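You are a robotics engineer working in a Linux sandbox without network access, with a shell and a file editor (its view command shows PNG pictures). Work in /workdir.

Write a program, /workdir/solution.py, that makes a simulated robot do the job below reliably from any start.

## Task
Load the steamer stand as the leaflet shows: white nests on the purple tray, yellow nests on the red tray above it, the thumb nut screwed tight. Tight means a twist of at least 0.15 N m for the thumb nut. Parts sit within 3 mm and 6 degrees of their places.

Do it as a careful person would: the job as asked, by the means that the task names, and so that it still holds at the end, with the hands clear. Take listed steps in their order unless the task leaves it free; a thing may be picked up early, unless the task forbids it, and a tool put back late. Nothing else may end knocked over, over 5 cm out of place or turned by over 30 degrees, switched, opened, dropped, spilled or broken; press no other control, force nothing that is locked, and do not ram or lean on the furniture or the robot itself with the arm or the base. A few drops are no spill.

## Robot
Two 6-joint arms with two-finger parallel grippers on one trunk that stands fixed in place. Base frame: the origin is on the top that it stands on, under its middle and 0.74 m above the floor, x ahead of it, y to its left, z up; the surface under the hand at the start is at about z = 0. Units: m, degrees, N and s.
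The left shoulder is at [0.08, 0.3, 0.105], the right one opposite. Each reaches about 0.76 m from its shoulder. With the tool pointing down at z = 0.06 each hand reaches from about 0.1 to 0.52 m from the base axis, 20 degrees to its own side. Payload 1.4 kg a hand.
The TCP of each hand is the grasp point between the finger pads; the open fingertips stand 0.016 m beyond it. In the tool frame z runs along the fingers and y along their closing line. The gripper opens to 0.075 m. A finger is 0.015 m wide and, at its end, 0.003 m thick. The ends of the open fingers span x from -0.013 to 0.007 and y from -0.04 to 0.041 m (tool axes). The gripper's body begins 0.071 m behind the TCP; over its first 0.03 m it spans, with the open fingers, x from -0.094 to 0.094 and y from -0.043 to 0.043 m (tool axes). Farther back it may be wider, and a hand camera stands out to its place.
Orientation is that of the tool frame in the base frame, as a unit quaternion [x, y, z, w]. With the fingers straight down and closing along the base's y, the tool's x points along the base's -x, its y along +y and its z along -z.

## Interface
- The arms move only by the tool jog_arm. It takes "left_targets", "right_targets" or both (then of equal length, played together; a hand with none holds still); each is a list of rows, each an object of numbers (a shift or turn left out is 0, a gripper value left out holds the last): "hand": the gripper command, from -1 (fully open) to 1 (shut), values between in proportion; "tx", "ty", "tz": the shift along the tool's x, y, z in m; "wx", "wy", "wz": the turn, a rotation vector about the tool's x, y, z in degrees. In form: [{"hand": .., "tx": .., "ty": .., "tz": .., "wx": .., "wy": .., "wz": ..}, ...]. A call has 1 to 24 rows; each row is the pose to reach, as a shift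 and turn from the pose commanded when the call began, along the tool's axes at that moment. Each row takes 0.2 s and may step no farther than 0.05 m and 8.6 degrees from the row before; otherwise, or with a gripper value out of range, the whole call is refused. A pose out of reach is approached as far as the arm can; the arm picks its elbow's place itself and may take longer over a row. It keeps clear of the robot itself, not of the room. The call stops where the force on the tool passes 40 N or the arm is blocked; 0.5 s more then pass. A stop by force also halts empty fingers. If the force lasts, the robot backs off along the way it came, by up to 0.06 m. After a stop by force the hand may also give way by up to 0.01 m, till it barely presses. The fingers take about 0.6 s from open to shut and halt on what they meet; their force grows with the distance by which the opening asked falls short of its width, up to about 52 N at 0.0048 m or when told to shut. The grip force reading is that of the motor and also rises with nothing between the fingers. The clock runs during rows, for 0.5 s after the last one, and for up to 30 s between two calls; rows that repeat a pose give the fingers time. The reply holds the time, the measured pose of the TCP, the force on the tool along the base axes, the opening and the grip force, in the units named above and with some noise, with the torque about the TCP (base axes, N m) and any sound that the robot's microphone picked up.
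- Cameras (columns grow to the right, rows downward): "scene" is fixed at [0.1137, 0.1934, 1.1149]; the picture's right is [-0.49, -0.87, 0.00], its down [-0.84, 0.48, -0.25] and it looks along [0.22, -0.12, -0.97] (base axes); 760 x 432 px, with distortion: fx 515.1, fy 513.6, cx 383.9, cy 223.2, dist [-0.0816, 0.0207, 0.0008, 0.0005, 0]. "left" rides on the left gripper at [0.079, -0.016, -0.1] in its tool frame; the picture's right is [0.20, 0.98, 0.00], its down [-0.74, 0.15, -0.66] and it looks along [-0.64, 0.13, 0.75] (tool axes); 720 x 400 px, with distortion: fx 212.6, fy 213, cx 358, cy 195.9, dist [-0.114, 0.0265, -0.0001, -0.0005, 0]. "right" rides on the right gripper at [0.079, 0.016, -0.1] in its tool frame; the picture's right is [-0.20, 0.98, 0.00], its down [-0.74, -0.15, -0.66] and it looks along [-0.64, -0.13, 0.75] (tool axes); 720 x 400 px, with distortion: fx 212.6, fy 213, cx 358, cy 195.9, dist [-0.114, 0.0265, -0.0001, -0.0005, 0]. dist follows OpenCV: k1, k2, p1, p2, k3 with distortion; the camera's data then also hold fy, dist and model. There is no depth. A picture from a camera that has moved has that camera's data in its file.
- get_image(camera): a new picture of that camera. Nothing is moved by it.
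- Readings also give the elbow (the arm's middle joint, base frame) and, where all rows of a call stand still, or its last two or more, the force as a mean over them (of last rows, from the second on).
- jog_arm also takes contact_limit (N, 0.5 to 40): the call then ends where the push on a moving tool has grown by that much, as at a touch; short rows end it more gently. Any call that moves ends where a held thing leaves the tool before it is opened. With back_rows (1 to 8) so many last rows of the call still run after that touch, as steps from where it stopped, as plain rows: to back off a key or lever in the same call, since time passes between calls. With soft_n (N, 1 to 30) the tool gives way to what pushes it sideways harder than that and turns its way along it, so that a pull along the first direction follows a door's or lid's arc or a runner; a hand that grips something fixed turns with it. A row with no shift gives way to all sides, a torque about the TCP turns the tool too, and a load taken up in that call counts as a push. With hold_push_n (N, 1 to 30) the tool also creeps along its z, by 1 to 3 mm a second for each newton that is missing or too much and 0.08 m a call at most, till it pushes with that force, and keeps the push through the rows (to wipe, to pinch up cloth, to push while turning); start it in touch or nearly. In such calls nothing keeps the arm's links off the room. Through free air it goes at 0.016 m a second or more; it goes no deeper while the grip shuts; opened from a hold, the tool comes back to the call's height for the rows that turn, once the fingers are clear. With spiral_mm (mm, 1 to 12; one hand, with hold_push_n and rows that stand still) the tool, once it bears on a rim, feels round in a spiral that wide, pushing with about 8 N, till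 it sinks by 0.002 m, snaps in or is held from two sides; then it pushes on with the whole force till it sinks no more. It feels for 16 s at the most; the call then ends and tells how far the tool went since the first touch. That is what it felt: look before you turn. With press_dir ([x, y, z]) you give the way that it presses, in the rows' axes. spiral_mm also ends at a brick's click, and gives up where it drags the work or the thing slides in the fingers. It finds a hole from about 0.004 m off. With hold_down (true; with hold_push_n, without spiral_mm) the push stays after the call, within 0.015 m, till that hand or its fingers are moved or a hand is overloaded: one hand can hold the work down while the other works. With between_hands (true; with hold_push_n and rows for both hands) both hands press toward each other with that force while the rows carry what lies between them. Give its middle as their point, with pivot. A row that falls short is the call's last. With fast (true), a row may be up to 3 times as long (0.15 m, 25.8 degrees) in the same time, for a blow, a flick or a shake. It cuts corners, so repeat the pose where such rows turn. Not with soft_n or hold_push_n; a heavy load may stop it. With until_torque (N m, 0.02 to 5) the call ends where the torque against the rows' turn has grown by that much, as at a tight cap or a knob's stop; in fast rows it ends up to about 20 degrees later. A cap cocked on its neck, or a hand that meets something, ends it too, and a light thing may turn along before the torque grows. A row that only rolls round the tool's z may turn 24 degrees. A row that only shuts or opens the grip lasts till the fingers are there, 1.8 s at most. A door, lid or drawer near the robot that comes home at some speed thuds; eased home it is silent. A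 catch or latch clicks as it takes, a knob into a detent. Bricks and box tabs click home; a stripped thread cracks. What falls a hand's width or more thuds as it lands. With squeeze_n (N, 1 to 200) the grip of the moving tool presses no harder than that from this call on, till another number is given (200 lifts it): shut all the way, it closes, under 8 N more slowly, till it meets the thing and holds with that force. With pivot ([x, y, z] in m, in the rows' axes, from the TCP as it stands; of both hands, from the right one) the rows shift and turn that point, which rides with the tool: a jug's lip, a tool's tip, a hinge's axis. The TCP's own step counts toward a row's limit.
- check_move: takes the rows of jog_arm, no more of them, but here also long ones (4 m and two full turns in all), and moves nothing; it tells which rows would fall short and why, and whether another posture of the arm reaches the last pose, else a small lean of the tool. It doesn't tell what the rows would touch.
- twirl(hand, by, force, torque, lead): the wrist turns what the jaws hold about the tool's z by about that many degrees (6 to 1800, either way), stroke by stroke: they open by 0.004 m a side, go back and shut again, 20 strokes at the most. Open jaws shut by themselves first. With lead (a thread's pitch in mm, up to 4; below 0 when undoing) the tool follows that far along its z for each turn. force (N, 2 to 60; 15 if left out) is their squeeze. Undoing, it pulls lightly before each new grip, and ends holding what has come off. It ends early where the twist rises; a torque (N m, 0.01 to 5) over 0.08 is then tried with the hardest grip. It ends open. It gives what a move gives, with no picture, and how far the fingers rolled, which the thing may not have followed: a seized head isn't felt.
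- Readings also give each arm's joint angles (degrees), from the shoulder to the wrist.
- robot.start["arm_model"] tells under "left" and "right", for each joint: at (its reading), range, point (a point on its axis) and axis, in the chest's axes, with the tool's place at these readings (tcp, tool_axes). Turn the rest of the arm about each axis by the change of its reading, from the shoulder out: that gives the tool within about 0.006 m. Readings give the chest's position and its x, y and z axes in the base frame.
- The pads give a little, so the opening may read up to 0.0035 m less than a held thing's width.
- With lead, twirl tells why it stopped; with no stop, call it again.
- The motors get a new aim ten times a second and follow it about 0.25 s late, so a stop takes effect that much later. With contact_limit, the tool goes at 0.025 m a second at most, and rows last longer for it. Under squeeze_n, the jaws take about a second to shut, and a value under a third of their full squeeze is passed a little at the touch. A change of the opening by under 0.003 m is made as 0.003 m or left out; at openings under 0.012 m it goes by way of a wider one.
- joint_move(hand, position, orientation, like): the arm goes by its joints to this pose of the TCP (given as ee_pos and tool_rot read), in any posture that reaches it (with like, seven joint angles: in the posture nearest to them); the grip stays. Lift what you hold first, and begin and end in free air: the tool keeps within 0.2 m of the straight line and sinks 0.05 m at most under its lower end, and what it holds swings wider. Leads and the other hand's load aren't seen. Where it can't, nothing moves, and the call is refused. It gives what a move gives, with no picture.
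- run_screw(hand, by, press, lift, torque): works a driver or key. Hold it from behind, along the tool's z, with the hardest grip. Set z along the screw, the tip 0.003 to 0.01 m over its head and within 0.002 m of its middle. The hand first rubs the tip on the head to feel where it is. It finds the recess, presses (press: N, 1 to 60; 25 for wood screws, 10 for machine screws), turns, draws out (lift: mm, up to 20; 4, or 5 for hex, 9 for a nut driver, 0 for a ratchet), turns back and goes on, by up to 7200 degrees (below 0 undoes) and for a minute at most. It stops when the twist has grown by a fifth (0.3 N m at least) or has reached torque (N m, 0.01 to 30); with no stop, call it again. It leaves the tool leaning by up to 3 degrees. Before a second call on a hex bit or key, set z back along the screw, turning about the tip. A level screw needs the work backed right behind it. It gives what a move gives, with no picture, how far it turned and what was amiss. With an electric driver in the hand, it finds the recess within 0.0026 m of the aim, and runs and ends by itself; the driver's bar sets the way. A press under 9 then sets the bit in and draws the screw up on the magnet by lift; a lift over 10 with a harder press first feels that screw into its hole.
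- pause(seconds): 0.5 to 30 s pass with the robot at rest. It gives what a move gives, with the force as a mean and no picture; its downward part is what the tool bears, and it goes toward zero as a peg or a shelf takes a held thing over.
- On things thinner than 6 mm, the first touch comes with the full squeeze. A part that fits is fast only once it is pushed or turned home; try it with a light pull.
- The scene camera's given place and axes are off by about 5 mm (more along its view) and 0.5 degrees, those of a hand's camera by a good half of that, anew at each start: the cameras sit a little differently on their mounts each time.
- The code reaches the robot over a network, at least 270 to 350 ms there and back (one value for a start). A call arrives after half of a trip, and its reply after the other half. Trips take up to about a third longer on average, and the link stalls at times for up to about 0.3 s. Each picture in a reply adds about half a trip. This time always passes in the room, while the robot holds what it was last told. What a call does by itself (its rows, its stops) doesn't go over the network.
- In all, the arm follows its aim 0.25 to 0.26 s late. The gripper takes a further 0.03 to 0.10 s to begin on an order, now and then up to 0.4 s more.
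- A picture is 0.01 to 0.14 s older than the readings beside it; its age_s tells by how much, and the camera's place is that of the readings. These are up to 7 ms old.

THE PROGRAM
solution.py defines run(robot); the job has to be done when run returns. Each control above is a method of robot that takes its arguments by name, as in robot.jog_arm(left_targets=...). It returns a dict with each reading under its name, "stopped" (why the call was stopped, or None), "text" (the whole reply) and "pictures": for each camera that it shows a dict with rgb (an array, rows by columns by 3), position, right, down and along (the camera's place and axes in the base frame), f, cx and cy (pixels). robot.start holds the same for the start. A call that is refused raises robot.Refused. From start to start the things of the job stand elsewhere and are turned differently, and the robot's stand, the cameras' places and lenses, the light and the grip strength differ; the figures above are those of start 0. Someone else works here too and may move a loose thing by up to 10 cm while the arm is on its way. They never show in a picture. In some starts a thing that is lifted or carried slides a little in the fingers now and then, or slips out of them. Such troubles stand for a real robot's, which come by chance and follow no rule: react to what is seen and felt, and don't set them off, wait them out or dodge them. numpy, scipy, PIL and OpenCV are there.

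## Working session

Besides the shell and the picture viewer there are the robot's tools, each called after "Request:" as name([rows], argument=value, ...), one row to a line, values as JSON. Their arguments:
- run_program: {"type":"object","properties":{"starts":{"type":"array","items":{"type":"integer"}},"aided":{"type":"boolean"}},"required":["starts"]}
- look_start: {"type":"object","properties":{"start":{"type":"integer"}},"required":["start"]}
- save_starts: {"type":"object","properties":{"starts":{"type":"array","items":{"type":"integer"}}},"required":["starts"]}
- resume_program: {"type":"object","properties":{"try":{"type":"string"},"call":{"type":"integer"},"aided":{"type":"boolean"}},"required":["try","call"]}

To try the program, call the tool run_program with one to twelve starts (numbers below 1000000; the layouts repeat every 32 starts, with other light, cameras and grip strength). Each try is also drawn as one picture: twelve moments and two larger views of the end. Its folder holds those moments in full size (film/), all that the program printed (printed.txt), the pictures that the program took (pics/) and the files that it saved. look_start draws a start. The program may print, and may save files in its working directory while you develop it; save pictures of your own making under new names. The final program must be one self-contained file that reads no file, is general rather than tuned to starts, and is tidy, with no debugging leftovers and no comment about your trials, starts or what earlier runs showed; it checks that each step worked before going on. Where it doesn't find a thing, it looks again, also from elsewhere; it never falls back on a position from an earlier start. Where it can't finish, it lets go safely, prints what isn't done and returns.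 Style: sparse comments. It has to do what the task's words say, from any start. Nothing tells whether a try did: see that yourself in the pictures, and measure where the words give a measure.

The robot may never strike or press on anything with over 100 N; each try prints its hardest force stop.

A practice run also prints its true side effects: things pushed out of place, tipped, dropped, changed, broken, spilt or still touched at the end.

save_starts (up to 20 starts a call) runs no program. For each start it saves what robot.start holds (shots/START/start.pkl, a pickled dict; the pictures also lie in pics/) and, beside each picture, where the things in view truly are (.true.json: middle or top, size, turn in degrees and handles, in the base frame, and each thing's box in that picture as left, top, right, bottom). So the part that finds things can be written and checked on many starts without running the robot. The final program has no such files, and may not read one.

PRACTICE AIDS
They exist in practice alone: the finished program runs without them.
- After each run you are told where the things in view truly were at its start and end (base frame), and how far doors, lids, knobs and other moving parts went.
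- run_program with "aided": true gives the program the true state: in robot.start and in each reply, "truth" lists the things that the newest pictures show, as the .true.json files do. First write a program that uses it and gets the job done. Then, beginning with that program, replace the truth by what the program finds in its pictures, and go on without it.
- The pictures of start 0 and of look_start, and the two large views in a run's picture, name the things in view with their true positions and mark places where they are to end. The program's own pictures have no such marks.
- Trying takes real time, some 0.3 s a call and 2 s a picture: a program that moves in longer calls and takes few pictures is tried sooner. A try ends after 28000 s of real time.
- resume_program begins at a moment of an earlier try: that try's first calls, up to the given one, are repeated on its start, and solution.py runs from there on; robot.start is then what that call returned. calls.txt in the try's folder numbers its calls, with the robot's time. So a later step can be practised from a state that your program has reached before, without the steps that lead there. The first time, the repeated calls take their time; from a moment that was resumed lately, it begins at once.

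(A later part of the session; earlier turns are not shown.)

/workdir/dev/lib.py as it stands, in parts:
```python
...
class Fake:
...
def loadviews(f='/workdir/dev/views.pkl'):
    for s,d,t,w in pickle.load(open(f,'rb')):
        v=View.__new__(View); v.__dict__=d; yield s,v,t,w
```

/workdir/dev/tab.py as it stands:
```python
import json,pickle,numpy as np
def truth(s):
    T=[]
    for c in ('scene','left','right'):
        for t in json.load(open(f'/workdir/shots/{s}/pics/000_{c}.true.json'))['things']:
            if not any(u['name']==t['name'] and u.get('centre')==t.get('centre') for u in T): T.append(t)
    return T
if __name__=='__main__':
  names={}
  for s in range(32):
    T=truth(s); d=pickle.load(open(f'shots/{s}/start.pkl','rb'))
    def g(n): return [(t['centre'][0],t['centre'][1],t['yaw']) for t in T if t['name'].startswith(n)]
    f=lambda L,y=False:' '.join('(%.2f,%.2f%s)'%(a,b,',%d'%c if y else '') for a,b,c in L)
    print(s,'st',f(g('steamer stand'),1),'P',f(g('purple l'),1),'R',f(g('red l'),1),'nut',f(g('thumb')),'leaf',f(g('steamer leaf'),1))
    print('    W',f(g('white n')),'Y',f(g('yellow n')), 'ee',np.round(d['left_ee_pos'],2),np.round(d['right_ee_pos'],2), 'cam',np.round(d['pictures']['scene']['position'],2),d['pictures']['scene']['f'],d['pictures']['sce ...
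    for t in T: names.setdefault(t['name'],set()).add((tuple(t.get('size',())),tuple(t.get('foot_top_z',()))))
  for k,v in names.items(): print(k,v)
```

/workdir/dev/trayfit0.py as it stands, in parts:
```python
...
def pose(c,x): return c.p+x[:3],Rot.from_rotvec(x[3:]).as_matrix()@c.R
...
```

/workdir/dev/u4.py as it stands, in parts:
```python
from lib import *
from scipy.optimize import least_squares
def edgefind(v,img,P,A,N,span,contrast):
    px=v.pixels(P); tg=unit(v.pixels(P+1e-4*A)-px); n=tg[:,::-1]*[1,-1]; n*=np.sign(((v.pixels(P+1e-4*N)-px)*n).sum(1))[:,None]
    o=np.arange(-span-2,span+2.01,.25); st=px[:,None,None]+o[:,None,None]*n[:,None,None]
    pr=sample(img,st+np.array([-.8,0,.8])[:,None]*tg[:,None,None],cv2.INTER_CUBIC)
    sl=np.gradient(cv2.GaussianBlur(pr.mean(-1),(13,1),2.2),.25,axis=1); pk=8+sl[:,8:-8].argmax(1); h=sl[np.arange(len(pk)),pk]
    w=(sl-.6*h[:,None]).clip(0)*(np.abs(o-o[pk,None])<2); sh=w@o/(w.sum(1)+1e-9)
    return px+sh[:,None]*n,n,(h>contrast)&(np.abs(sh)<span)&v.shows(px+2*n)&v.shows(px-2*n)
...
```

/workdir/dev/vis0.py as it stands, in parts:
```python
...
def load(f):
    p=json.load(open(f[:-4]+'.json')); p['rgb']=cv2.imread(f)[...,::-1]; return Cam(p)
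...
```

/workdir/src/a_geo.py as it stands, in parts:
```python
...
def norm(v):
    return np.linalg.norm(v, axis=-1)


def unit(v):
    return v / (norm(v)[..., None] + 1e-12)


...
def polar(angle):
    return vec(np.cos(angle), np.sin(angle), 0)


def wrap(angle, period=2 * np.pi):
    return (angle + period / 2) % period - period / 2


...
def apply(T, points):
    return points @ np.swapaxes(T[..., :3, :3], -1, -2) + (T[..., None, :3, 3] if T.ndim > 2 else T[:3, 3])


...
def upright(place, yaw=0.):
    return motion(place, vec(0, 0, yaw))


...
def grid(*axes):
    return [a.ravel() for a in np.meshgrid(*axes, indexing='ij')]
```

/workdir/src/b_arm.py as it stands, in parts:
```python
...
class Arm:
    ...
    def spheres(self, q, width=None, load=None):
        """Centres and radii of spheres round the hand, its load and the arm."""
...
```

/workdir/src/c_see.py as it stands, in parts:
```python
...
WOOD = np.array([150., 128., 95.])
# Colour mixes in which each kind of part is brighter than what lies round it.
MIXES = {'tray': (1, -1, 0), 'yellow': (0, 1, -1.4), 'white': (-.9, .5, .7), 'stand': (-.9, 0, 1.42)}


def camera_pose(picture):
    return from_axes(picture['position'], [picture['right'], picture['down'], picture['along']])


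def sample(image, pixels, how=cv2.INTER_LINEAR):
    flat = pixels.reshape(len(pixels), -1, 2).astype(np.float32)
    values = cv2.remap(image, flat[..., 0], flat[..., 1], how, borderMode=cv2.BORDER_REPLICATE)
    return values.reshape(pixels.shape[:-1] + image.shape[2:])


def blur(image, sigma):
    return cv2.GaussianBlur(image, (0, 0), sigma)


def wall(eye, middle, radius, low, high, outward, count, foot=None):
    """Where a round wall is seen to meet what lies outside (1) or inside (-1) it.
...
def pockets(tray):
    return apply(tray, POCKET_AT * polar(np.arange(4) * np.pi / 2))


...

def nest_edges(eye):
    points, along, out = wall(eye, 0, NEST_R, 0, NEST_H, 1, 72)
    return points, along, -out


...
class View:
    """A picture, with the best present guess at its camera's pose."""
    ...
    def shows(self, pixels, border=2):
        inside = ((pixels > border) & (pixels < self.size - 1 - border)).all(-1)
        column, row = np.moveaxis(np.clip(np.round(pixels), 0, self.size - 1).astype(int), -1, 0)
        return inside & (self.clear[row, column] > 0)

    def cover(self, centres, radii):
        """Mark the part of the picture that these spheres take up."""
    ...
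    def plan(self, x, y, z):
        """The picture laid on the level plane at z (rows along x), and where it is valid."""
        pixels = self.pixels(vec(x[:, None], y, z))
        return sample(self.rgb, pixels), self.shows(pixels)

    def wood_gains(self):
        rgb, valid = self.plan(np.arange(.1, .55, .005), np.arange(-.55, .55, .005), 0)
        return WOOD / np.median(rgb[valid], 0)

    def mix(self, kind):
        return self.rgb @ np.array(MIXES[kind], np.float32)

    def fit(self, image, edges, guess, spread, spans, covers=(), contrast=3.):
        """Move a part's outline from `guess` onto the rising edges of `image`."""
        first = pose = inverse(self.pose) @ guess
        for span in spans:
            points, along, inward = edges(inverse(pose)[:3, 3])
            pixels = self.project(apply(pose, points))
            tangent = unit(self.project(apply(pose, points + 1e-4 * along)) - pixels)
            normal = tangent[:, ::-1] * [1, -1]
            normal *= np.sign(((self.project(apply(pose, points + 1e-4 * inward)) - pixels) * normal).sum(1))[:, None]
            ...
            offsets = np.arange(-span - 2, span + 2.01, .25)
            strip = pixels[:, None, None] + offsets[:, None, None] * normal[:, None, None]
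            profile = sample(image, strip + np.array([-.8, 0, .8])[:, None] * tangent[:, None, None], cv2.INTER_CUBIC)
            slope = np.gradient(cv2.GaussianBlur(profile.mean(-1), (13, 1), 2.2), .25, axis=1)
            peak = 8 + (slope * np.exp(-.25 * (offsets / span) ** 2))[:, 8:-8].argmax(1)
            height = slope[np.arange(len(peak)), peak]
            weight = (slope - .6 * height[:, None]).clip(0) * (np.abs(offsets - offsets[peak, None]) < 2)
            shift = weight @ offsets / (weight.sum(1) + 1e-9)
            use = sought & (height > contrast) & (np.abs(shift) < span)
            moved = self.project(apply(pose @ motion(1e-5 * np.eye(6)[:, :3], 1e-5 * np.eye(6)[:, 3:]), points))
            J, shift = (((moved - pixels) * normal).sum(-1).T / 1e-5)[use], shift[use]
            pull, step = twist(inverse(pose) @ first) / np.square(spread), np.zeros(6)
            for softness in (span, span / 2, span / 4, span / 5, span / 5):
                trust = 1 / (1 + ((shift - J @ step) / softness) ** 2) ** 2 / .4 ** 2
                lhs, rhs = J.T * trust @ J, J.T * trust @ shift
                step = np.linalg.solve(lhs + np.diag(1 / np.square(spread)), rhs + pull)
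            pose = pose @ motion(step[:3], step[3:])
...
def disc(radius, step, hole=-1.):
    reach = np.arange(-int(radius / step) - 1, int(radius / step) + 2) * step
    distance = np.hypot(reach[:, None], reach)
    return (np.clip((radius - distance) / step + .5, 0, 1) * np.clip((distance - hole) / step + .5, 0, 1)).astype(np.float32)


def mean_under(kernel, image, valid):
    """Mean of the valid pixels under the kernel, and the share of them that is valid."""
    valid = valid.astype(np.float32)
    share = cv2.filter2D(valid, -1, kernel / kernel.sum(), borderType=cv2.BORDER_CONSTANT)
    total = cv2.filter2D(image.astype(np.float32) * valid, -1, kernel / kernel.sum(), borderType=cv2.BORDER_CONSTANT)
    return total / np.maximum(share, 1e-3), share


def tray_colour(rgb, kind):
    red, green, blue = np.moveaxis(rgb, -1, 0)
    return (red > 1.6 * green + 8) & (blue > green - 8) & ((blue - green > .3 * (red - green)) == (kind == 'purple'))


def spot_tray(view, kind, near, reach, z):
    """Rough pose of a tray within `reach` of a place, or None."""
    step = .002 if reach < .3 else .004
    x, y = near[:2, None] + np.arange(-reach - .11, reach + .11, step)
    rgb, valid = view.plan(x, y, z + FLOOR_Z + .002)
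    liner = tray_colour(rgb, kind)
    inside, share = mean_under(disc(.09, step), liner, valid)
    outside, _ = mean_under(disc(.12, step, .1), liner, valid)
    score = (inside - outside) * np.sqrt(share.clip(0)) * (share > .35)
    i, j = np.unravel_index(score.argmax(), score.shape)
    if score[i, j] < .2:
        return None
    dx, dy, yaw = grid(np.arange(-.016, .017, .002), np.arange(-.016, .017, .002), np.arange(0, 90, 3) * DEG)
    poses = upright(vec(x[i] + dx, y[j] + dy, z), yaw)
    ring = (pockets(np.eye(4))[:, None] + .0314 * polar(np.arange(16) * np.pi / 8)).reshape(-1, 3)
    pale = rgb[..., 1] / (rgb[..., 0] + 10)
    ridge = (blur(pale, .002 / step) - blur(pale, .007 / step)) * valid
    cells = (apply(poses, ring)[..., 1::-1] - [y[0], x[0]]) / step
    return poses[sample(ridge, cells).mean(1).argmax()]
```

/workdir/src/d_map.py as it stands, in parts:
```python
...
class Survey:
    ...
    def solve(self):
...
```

View /workdir/dev/m1.png

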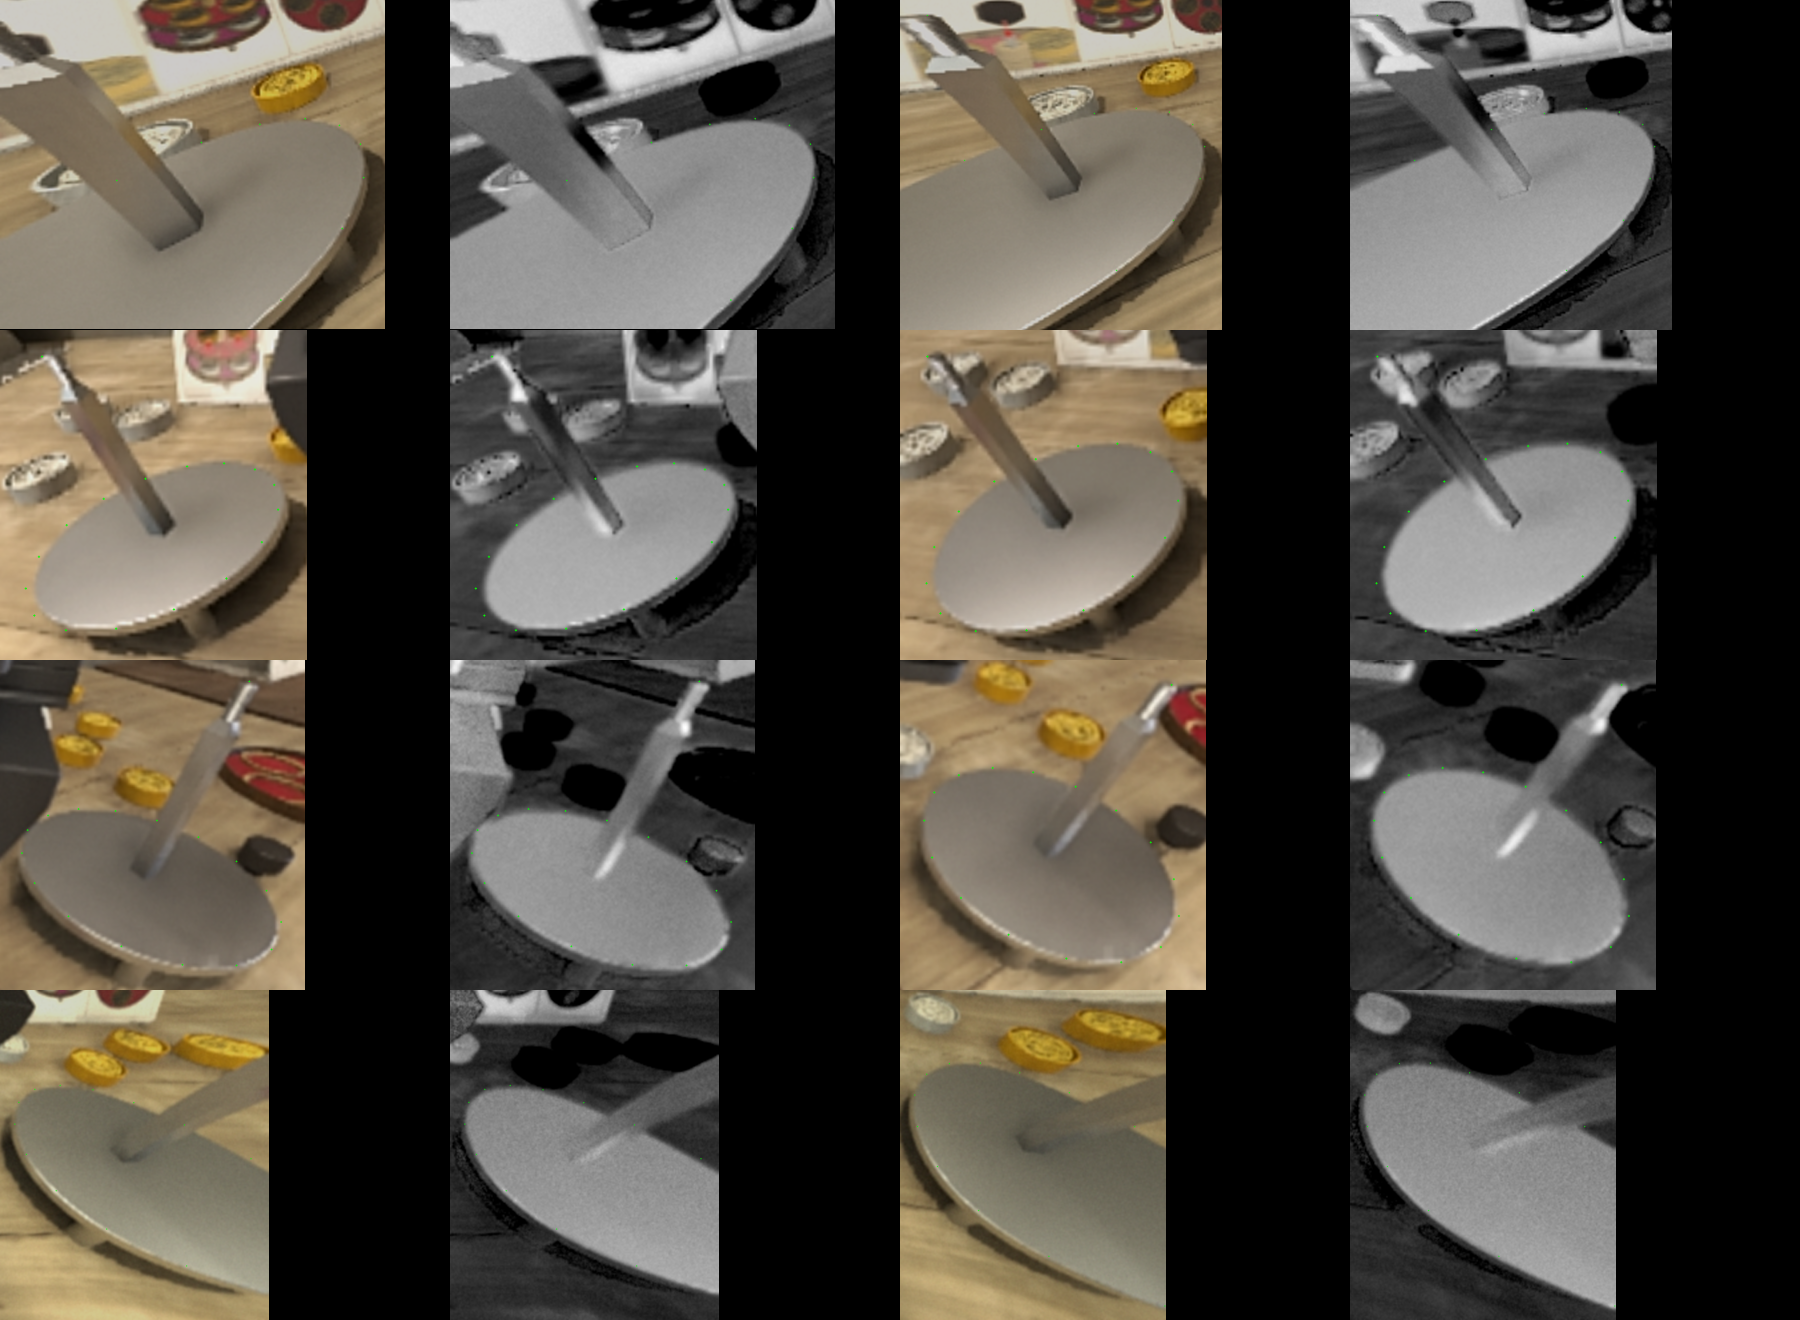

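```bash
cd /workdir/src; python - <<'E'
s=open('c_see.py').read()
s=s.replace('''# Colour mixes in which each kind of part is brighter than what lies round it.
MIXES = {'tray': (1, -1, 0), 'yellow': (0, 1, -1.4), 'white': (-.9, .5, .7), 'stand': (-.9, 0, 1.42)}
''','')
s=s.replace('''    def mix(self, kind):
        return self.rgb @ np.array(MIXES[kind], np.float32)

''','')
s=s.replace('''def nest_edges(eye):
    points, along, out = wall(eye, 0, NEST_R, 0, NEST_H, 1, 72)
    return points, along, -out
''','''def outline(radius, low, high, foot=None):
    def edges(eye):
        points, along, out = wall(eye, 0, radius, low, high, 1, 90, foot)
        return points, along, -out
    return edges


EDGES = {'purple': tray_edges, 'red': tray_edges, 'stand': outline(.0797, DISC_Z - .001, DISC_Z),
         'white': outline(NEST_R, 0, NEST_H, .0272), 'yellow': outline(NEST_R, 0, NEST_H, .0272),
         'nut': outline(.0168, .007, .0228)}


def contrast(rgb, kind):
    """An image in which this kind of part is brighter than what lies round it."""
    red, green, blue = np.moveaxis(rgb, -1, 0)
    if kind in ('purple', 'red'):
        return red - green
    if kind == 'yellow':
        return 300 * (green - blue) / (red + green + 20)
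    if kind == 'nut':
        return -60 * np.log(red + 15) + 100 * blue / (red + 10)
    return 300 * (blue + .3 * green) / (red + blue + 5)


def likeness(rgb, kind):
    """For each pixel, from 0 to 1, how much its colour is that of this kind of part."""
    red, green, blue = np.moveaxis(rgb, -1, 0)

    def over(value, level, soft):
        return np.clip((value - level) / soft + .5, 0, 1)

    if kind in ('purple', 'red'):
        purple = over(blue - green, .3 * (red - green), 4)
        return over(red, 1.6 * green + 8, 8) * over(blue, green - 8, 4) * (purple if kind == 'purple' else 1 - purple)
    if kind == 'yellow':
        return over(green, 1.9 * blue + 8, 15) * over(green, .5 * red, 10)
    plain = over(green, .76 * red, 8) * over(1.12 * red + 4, green, 6)
    grey = over(blue / (red + 2), .74, .08) * plain
    if kind == 'nut':
        return np.maximum(grey * over(170, red, 50), plain * over(62, red, 20))
    return grey * over(red, 85 if kind == 'white' else 50, 30)
''')
s=s.replace('''def tray_colour(rgb, kind):
    red, green, blue = np.moveaxis(rgb, -1, 0)
    return (red > 1.6 * green + 8) & (blue > green - 8) & ((blue - green > .3 * (red - green)) == (kind == 'purple'))


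''','')
i=s.index('def spot_tray')
s=s[:i]+'''FACES = {'purple': (FLOOR_R, .007), 'red': (FLOOR_R, .007), 'stand': (DISC_R, DISC_Z),
         'white': (NEST_R, .012), 'yellow': (NEST_R, .012), 'nut': (NUT_R, .017)}


def spot(view, kind, near, reach, z=0.):
    """Scores and rough poses of what looks like this kind of part within `reach` of a place."""
    radius, height = FACES[kind]
    step = .002 if reach < .3 or radius < .05 else .004
    x, y = np.array(near)[:2, None] + np.arange(-reach - radius - .03, reach + radius + .03, step)
    rgb, valid = view.plan(x, y, z + height)
    like = likeness(rgb, kind)
    inside, share = mean_under(disc(radius - .002, step), like, valid)
    gap = .004 + .008 * norm((view.pose[:2, 3] - near[:2])) / view.pose[2, 3]
    other = np.maximum(like, likeness(rgb, 'white')) if kind in ('yellow', 'nut') else like
    outside, seen = mean_under(disc(radius + gap + .012, step, radius + gap), other, valid)
    score = (inside - outside) * np.sqrt(np.minimum(share, 2 * seen).clip(0)) * (share > .35)
    score[np.hypot(x[:, None] - near[0], y - near[1]) > reach] = 0
    found = []
    while len(found) < 12 and score.max() > .2:
        i, j = np.unravel_index(score.argmax(), score.shape)
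        found.append((float(score[i, j]), upright([x[i], y[j], z])))
        score[np.hypot(x[:, None] - x[i], y - y[j]) < 1.7 * radius] = 0
    if found and kind in ('purple', 'red'):
        dx, dy, yaw = grid(np.arange(-.016, .017, .002), np.arange(-.016, .017, .002), np.arange(0, 90, 3) * DEG)
        poses = upright(found[0][1][:3, 3] + vec(dx, dy, 0), yaw)
        rings = (pockets(np.eye(4))[:, None] + .0314 * polar(np.arange(16) * np.pi / 8)).reshape(-1, 3)
        pale = rgb[..., 1] / (rgb[..., 0] + 10)
        ridge = (blur(pale, .002 / step) - blur(pale, .007 / step)) * valid
        cells = (apply(poses, rings)[..., 1::-1] - [y[0], x[0]]) / step
        return [(found[0][0], poses[sample(ridge, cells).mean(1).argmax()])]
    return found


POST_YAWS = np.arange(90) * DEG


def post_votes(view, place):
    """How well the edges of the stand's square post fit each of POST_YAWS."""
    toward = (view.pose[:3, 3] - place) * [1, 1, 0]
    across = np.cross(UP, unit(toward))
    offsets = np.arange(-.014, .0141, .0001)
    pixels = view.pixels(place + np.arange(DISC_Z + .008, POST_Z - .002, .001)[:, None, None] * UP + offsets[:, None] * across)
    rows = view.shows(pixels).all(1)
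    if rows.sum() < 30:
        return 0 * POST_YAWS
    strip = cv2.GaussianBlur(sample(np.log(view.rgb + 10), pixels[rows], cv2.INTER_CUBIC), (0, 0), 2, sigmaY=1.5)
    slope = np.gradient(strip, axis=1)
    edge = np.sqrt(norm(slope) + 2 * np.abs(slope[..., 0] - slope[..., 2])).mean(0)
    edge -= blur(edge[None], 15)[0]
    corners = POST_HALF * 2 ** .5 * polar(POST_YAWS[:, None] + (np.arange(4) + .5) * np.pi / 2)
    nearness = corners @ unit(toward)
    sideways = corners @ across / (1 - nearness / norm(toward))
    in_sight = (nearness > nearness.min(1, keepdims=True)) / (1 + np.diff(np.sort(sideways), axis=1).min(1, keepdims=True) * 0)
    slips = np.arange(-.0025, .0026, .0001)[:, None, None]
    votes = (np.interp(sideways + slips, offsets, edge) * in_sight).sum(-1) - 2 * (slips[..., 0] / .01) ** 2 * edge.std()
    return votes.max(0) / edge.std()
'''
s=s.replace("(nearness > nearness.min(1, keepdims=True)) / (1 + np.diff(np.sort(sideways), axis=1).min(1, keepdims=True) * 0)","nearness > nearness.min(1, keepdims=True)")
s=s.replace("covers=(), contrast=3.)","covers=())").replace("(height > contrast)","(height > 3)")
open('c_see.py','w').write(s)
E
cd ../dev; cat > u6.py <<'E'
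from lib import *
NAMES={'white':'white n','yellow':'yellow n','nut':'thumb','stand':'steamer stand'}
V=list(loadviews())
for kind,nm in NAMES.items():
    E=[]
    for s,v,T,w in V:
        if v.name=='scene': continue
        for t in T:
            c=np.array(t['centre'])*[1,1,0]; d=norm(c-v.pose[:3,3])
            if not t['name'].startswith(nm) or d>.35 or not v.shows(v.pixels(c),20): continue
            F=spot(v,kind,c,.04)
            if not F: print(kind,s,'not spotted %.2f'%d); continue
            g=F[0][1]; f=v.fit(contrast(v.rgb,kind),EDGES[kind],g,[.01,.01,.002,.5*DEG,.5*DEG,.01],(7,5,3,2,2))
            P=v.pose@f.pose; E.append(np.r_[d*1000,F[0][0],(g[:2,3]-c[:2])*1000,(P[:3,3]-c)*1000,f.found/max(1,f.sought),f.sought])
            if kind=='stand':
                vt=post_votes(v,P[:3,3]*[1,1,0]); print(' stand',s,E[-1],'yaw err',wrap(POST_YAWS[vt.argmax()]-t['yaw']*DEG,np.pi/2)/DEG,'%.1f %.1f'%(vt.max(),vt.max()-np.median(vt)))
    E=np.array(E); print(kind,len(E),'med',np.median(E,0),'\n  sd',E.std(0),'\n  min',E.min(0),'\n  max',E.max(0))
E
python u6.py
cat > u7.py <<'E'
from lib import *
from tab import truth
NAMES={'white':'white n','yellow':'yellow n','nut':'thumb','stand':'steamer stand','purple':'purple l','red':'red l'}
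R={k:[] for k in NAMES}
for s in range(32):
    rb=Fake(pickle.load(open(f'../shots/{s}/start.pkl','rb'))); pic=rb.start['pictures']['scene']; v=View('scene',pic,None,camera_pose(pic))
    for n in ('left','right'): a=Arm(rb,n); c,r=a.spheres(a.q); v.cover(c,r+.01)
    v.rgb*=v.wood_gains(); T=truth(s)
    for k,nm in NAMES.items():
        F=spot(v,k,np.array([.3,0]),.78); tr=[np.array(t['centre']) for t in T if t['name'].startswith(nm)]
        hit=[min([norm(c[:2]-p[:2,3]) for c in tr]+[9])<.035 for sc,p in F]
        vis=[c for c in tr if v.shows(v.pixels(c),5)]
        miss=[c for c in vis if not any(norm(c[:2]-p[:2,3])<.035 for sc,p in F)]
        R[k].append((s,[sc for (sc,p),h in zip(F,hit) if h],[(round(sc,2),*p[:2,3].round(2).tolist()) for (sc,p),h in zip(F,hit) if not h],miss))
for k,L in R.items():
    h=np.sort(sum([l[1] for l in L],[])); print(k,'hits',len(h),h[:8],'median',np.median(h),'missed',[(l[0],m) for l in L for m in l[3]])
    print('   false',sorted([(f,l[0]) for l in L for f in l[2]],reverse=True)[:12],sum(len(l[2]) for l in L))
E
python u7.py
```

```text
white 36 med [319.37   0.93  -1.     0.    -0.21   0.67   0.85   0.89  90.  ] 
  sd [20.61  0.12  3.66  3.24  1.45  1.06  1.2   0.07 11.42] 
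  min [248.9    0.5  -10.    -8.    -2.72  -2.23  -1.43   0.72  50.  ] 
  max [348.64   1.     4.    10.     3.59   2.93   4.31   1.    90.  ]
yellow 20 med [338.14   1.    -3.     0.     8.01   0.17  -6.64   0.97  90.  ] 
  sd [15.05  0.08  2.18  2.83  1.59  2.85  1.49  0.08  9.76] 
  min [290.35   0.71  -6.    -6.     5.37  -4.94  -9.29   0.68  56.  ] 
  max [349.02   1.     2.     6.    10.83   6.46  -3.61   1.    90.  ]
nut 12 med [294.3    0.93  -1.     1.     0.68   4.76  -4.26   0.84  90.  ] 
  sd [35.96  0.07  2.45  5.26  1.97  7.38  3.74  0.24  9.54] 
  min [199.12   0.75  -5.    -9.    -3.23 -14.23  -8.96   0.24  62.  ] 
  max [342.61   0.98   3.     7.     3.48  14.19   5.06   0.99  90.  ]
 stand 3 [298.87   0.74  -2.     0.    -7.78   0.6    2.29   0.61  49.  ] yaw err 2.0000000000000027 8.6 4.8
 stand 3 [305.87   0.8   -2.     0.    -1.24   1.07  -0.26   0.66  58.  ] yaw err 0.9999999999999887 9.0 5.1
 stand 3 [329.93   0.9   -4.     0.    -5.76  -2.44   1.32   0.63  90.  ] yaw err 2.0000000000000027 7.4 3.3
 stand 3 [288.28   0.83  -2.     0.    -0.48   1.87  -0.27   0.75  68.  ] yaw err 0.9999999999999887 8.3 3.6
 stand 3 [279.76   0.84  -2.     0.    -3.45   1.4    0.62   0.62  60.  ] yaw err 2.0000000000000027 9.0 5.5
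 stand 3 [271.59   0.73  -2.     0.    -5.53   1.58   2.74   0.78  46.  ] yaw err 0.0 0.0 0.0
 stand 3 [334.6    0.86  -4.     0.    -4.63  -6.2    3.32   0.53  75.  ] yaw err 0.0 5.3 1.3
 stand 15 [347.61   0.93   0.    -4.     0.58  -4.75  -0.74   0.72  69.  ] yaw err 0.0 7.4 3.6
 stand 27 [336.41   0.86  -2.     4.    -0.69   3.42  -0.07   0.58  90.  ] yaw err -0.9999999999999887 5.8 2.3
 stand 27 [329.59   0.92  -2.     4.     1.14   0.76  -2.72   0.79  90.  ] yaw err 0.0 6.7 3.2
 stand 30 [339.39   0.9   -4.     2.    -3.86   3.83  -1.18   0.59  64.  ] yaw err 0.0 5.8 2.4
 stand 30 [323.79   0.75  -2.     2.    -2.28  -0.93   0.07   0.91  45.  ] yaw err -2.0000000000000027 0.0 0.0
 stand 30 [322.62   0.76  -2.     4.    -0.41   1.36  -0.85   0.79  47.  ] yaw err -2.0000000000000027 0.0 0.0
stand 13 med [323.79   0.84  -2.     0.    -2.28   1.07  -0.07   0.66  64.  ] 
  sd [23.6   0.07  1.07  2.16  2.64  2.85  1.63  0.11 16.2 ] 
  min [271.59   0.73  -4.    -4.    -7.78  -6.2   -2.72   0.53  45.  ] 
  max [347.61   0.93   0.     4.     1.14   3.83   3.32   0.91  90.  ]
white hits 101 [0.55 0.56 0.59 0.61 0.63 0.66 0.7  0.71] median 0.9335651993751526 missed [(31, array([0.66, 0.45, 0.01]))]
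   false [((0.84, 0.05, 0.24), 13), ((0.84, 0.05, 0.22), 8), ((0.83, 0.07, 0.38), 12), ((0.83, 0.06, 0.24), 9), ((0.82, 0.06, 0.23), 6), ((0.81, 0.06, 0.38), 4), ((0.81, 0.05, 0.23), 14), ((0.8, 0.37, -0.71), 18), ((0.8, 0.05, 0.22), 24), ((0.79, 0.07, 0.23), 5), ((0.79, 0.06, 0.23), 1), ((0.79, 0.06, 0.22), 10)] 283
yellow hits 104 [0.2  0.21 0.27 0.28 0.28 0.33 0.45 0.48] median 0.998907744884491 missed []
   false [((0.82, 0.26, 0.76), 8), ((0.81, 0.26, 0.67), 6), ((0.78, 0.27, 0.67), 14), ((0.73, 0.26, 0.69), 13), ((0.72, 0.27, 0.69), 9), ((0.62, 0.4, 0.75), 14), ((0.57, 0.4, 0.75), 13), ((0.56, 0.41, 0.74), 9), ((0.5, 0.4, -0.68), 11), ((0.5, 0.39, -0.64), 19), ((0.42, 0.4, -0.67), 26), ((0.42, 0.38, -0.7), 19)] 39
nut hits 27 [0.55 0.57 0.63 0.71 0.72 0.73 0.74 0.75] median 0.8007035851478577 missed [(10, array([ 0.16, -0.31,  0.01]))]
   false [((1.0, 0.26, 0.78), 13), ((0.87, 0.06, -0.22), 31), ((0.85, 0.31, -0.56), 20), ((0.82, 0.05, 0.22), 7), ((0.79, 0.09, 0.22), 16), ((0.78, 0.05, -0.39), 11), ((0.76, 0.68, -0.48), 26), ((0.75, 0.48, 0.2), 12), ((0.75, 0.4, -0.47), 24), ((0.75, 0.26, -0.42), 0), ((0.75, 0.04, 0.38), 14), ((0.75, 0.04, 0.37), 8)] 357
stand hits 32 [0.76 0.85 0.9  0.93 0.94 0.95 0.96 0.96] median 0.9938430190086365 missed []
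   false [((0.53, 0.66, 0.11), 29), ((0.52, 0.68, 0.12), 30), ((0.52, 0.67, 0.56), 2), ((0.52, 0.41, 0.37), 4), ((0.51, 0.43, -0.74), 16), ((0.5, 0.69, 0.03), 24), ((0.5, 0.62, 0.09), 1), ((0.5, -0.03, 0.03), 24), ((0.49, 0.66, 0.35), 14), ((0.48, 0.69, 0.27), 31), ((0.48, 0.69, 0.16), 3), ((0.48, 0.67, -0.04), 8)] 352
purple hits 30 [0.21 0.35 0.35 0.4  0.4  0.41 0.42 0.44] median 0.5730666220188141 missed []
   false [] 0
red hits 31 [0.29 0.3  0.35 0.36 0.42 0.42 0.45 0.49] median 0.5955281257629395 missed []
   false [] 0
```

```bash
cd /workdir/dev; cat > u8.py <<'E'
from lib import *
exec(open('u4.py').read().split('V=list')[0].split('least_squares\n')[1])
V=list(loadviews())
def lin(rgb): return (rgb.clip(0)/255)**2.2*255
def ch(f): return lambda rgb:f(*np.moveaxis(rgb,-1,0))
FE={'white':{'ratio':lambda c:contrast(c,'white'),'lin':ch(lambda r,g,b:-.9*r+.5*g+.7*b),'b-r':ch(lambda r,g,b:1.5*b-r),'linlight':lambda c:ch(lambda r,g,b:2.7*b-r)(lin(c)),'ratiolin':lambda c:ch(lambda r,g,b:200*b/(r+b+1))(lin(c))},
 'yellow':{'ratio':lambda c:contrast(c,'yellow'),'lin':ch(lambda r,g,b:g-1.4*b),'-b':ch(lambda r,g,b:-b),'linlight':lambda c:ch(lambda r,g,b:g-2*b)(lin(c)),'-blin':lambda c:ch(lambda r,g,b:-2*b)(lin(c)),'ratiolin':lambda c:ch(lambda r,g,b:-200*b/(g+b+1))(lin(c))},
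 'stand':{'ratio':lambda c:contrast(c,'stand'),'b/r':ch(lambda r,g,b:150*b/(r+5)),'b-r':ch(lambda r,g,b:1.5*b-r)},
 'nut':{'log':lambda c:contrast(c,'nut'),'-r':ch(lambda r,g,b:-r),'b-r':ch(lambda r,g,b:b-r),'1.5b-r':ch(lambda r,g,b:1.5*b-r),'b/r':ch(lambda r,g,b:150*b/(r+5))}}
NAMES={'white':'white n','yellow':'yellow n','nut':'thumb','stand':'steamer stand'}
for kind,F in FE.items():
  for fn,fe in F.items():
    R=[]
    for s,v,T,w in V:
        if v.name=='scene': continue
        img=None
        for t in T:
            c=np.array(t['centre'])*[1,1,0]; d=norm(c-v.pose[:3,3])
            if not t['name'].startswith(NAMES[kind]) or d>.36 or not v.shows(v.pixels(c),30): continue
            if img is None: img=fe(v.rgb).astype(np.float32)
            c0=c.copy()
            for span in (4,3,2):
                P,A,N=EDGES[kind](v.pose[:3,3]-c); P=P+c
                e,n,ok=edgefind(v,img,P,A,N,span,2); px=v.pixels(P); sh=((e-px)*n).sum(1)
                J=np.stack([((v.pixels(P+1e-4*a)-px)*n).sum(1)*10 for a in np.eye(3)[:2]]+[np.ones(len(P))],1); x=np.zeros(3)
                if ok.sum()<10: break
                for it in range(8):
                    w_=ok/(1+((sh-J@x)/(span/4))**2); x=np.linalg.solve(J.T*w_@J+np.eye(3)*.3,J.T*w_@sh)
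                c=c+np.r_[x[:2]/1000,0]
            R.append([*(c-c0)[:2]*1000,x[2],np.median(np.abs(sh-J@x)[ok]) if ok.any() else 9,(ok&(np.abs(sh-J@x)<.7)).sum()/max(1,v.shows(px).sum())])
    R=np.array(R); print('%-7s %-9s'%(kind,fn),len(R),'dx dy bias res inl',np.median(R,0),'sd',R.std(0))
E
python u8.py
```

```text
white   ratio     43 dx dy bias res inl [ 0.77  0.74 -0.04  0.18  0.89] sd [1.02 0.93 0.17 0.07 0.07]
white   lin       43 dx dy bias res inl [0.89 0.66 0.03 0.17 0.9 ] sd [1.01 0.97 0.18 0.05 0.08]
white   b-r       43 dx dy bias res inl [0.86 0.64 0.02 0.16 0.91] sd [1.   0.96 0.18 0.05 0.07]
white   linlight  43 dx dy bias res inl [0.94 0.61 0.16 0.2  0.87] sd [1.08 1.04 0.29 0.07 0.13]
white   ratiolin  43 dx dy bias res inl [0.78 0.72 0.02 0.17 0.9 ] sd [1.01 0.92 0.17 0.06 0.07]
yellow  ratio     23 dx dy bias res inl [-0.37  0.07  0.81  0.23  0.96] sd [0.94 1.69 0.16 0.05 0.06]
yellow  lin       23 dx dy bias res inl [-0.03  0.06  0.6   0.14  1.  ] sd [0.94 1.67 0.14 0.03 0.05]
yellow  -b        23 dx dy bias res inl [-0.18  0.17  0.68  0.24  0.88] sd [0.92 1.67 0.2  0.05 0.06]
yellow  linlight  23 dx dy bias res inl [-0.21  0.16 -0.15  0.21  0.71] sd [1.73 1.45 0.64 0.16 0.22]
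yellow  -blin     23 dx dy bias res inl [-0.64  0.21  0.11  0.23  0.86] sd [0.97 1.66 0.14 0.05 0.07]
yellow  ratiolin  23 dx dy bias res inl [-0.41  0.13  0.56  0.18  0.97] sd [0.98 1.66 0.13 0.04 0.05]
stand   ratio     18 dx dy bias res inl [-1.2   1.39  0.17  0.26  0.76] sd [1.22 1.83 0.49 0.11 0.1 ]
stand   b/r       18 dx dy bias res inl [-1.27  1.4   0.25  0.24  0.78] sd [1.19 1.82 0.47 0.1  0.09]
stand   b-r       18 dx dy bias res inl [-0.95  1.27  0.16  0.23  0.83] sd [1.18 1.53 0.34 0.09 0.09]
nut     log       12 dx dy bias res inl [-0.78 -0.19  0.79  0.17  0.88] sd [1.12 1.04 0.26 0.1  0.15]
nut     -r        12 dx dy bias res inl [-0.92  0.22  0.42  0.14  0.92] sd [1.13 1.03 0.17 0.17 0.17]
nut     b-r       12 dx dy bias res inl [-0.94 -0.12  0.45  0.2   0.84] sd [1.13 1.04 0.25 0.09 0.17]
nut     1.5b-r    12 dx dy bias res inl [-1.33 -1.47  0.36  0.36  0.41] sd [1.55 3.33 0.64 0.17 0.15]
nut     b/r       12 dx dy bias res inl [-0.57  0.3   0.49  0.39  0.34] sd [1.66 1.12 0.66 0.62 0.18]
```

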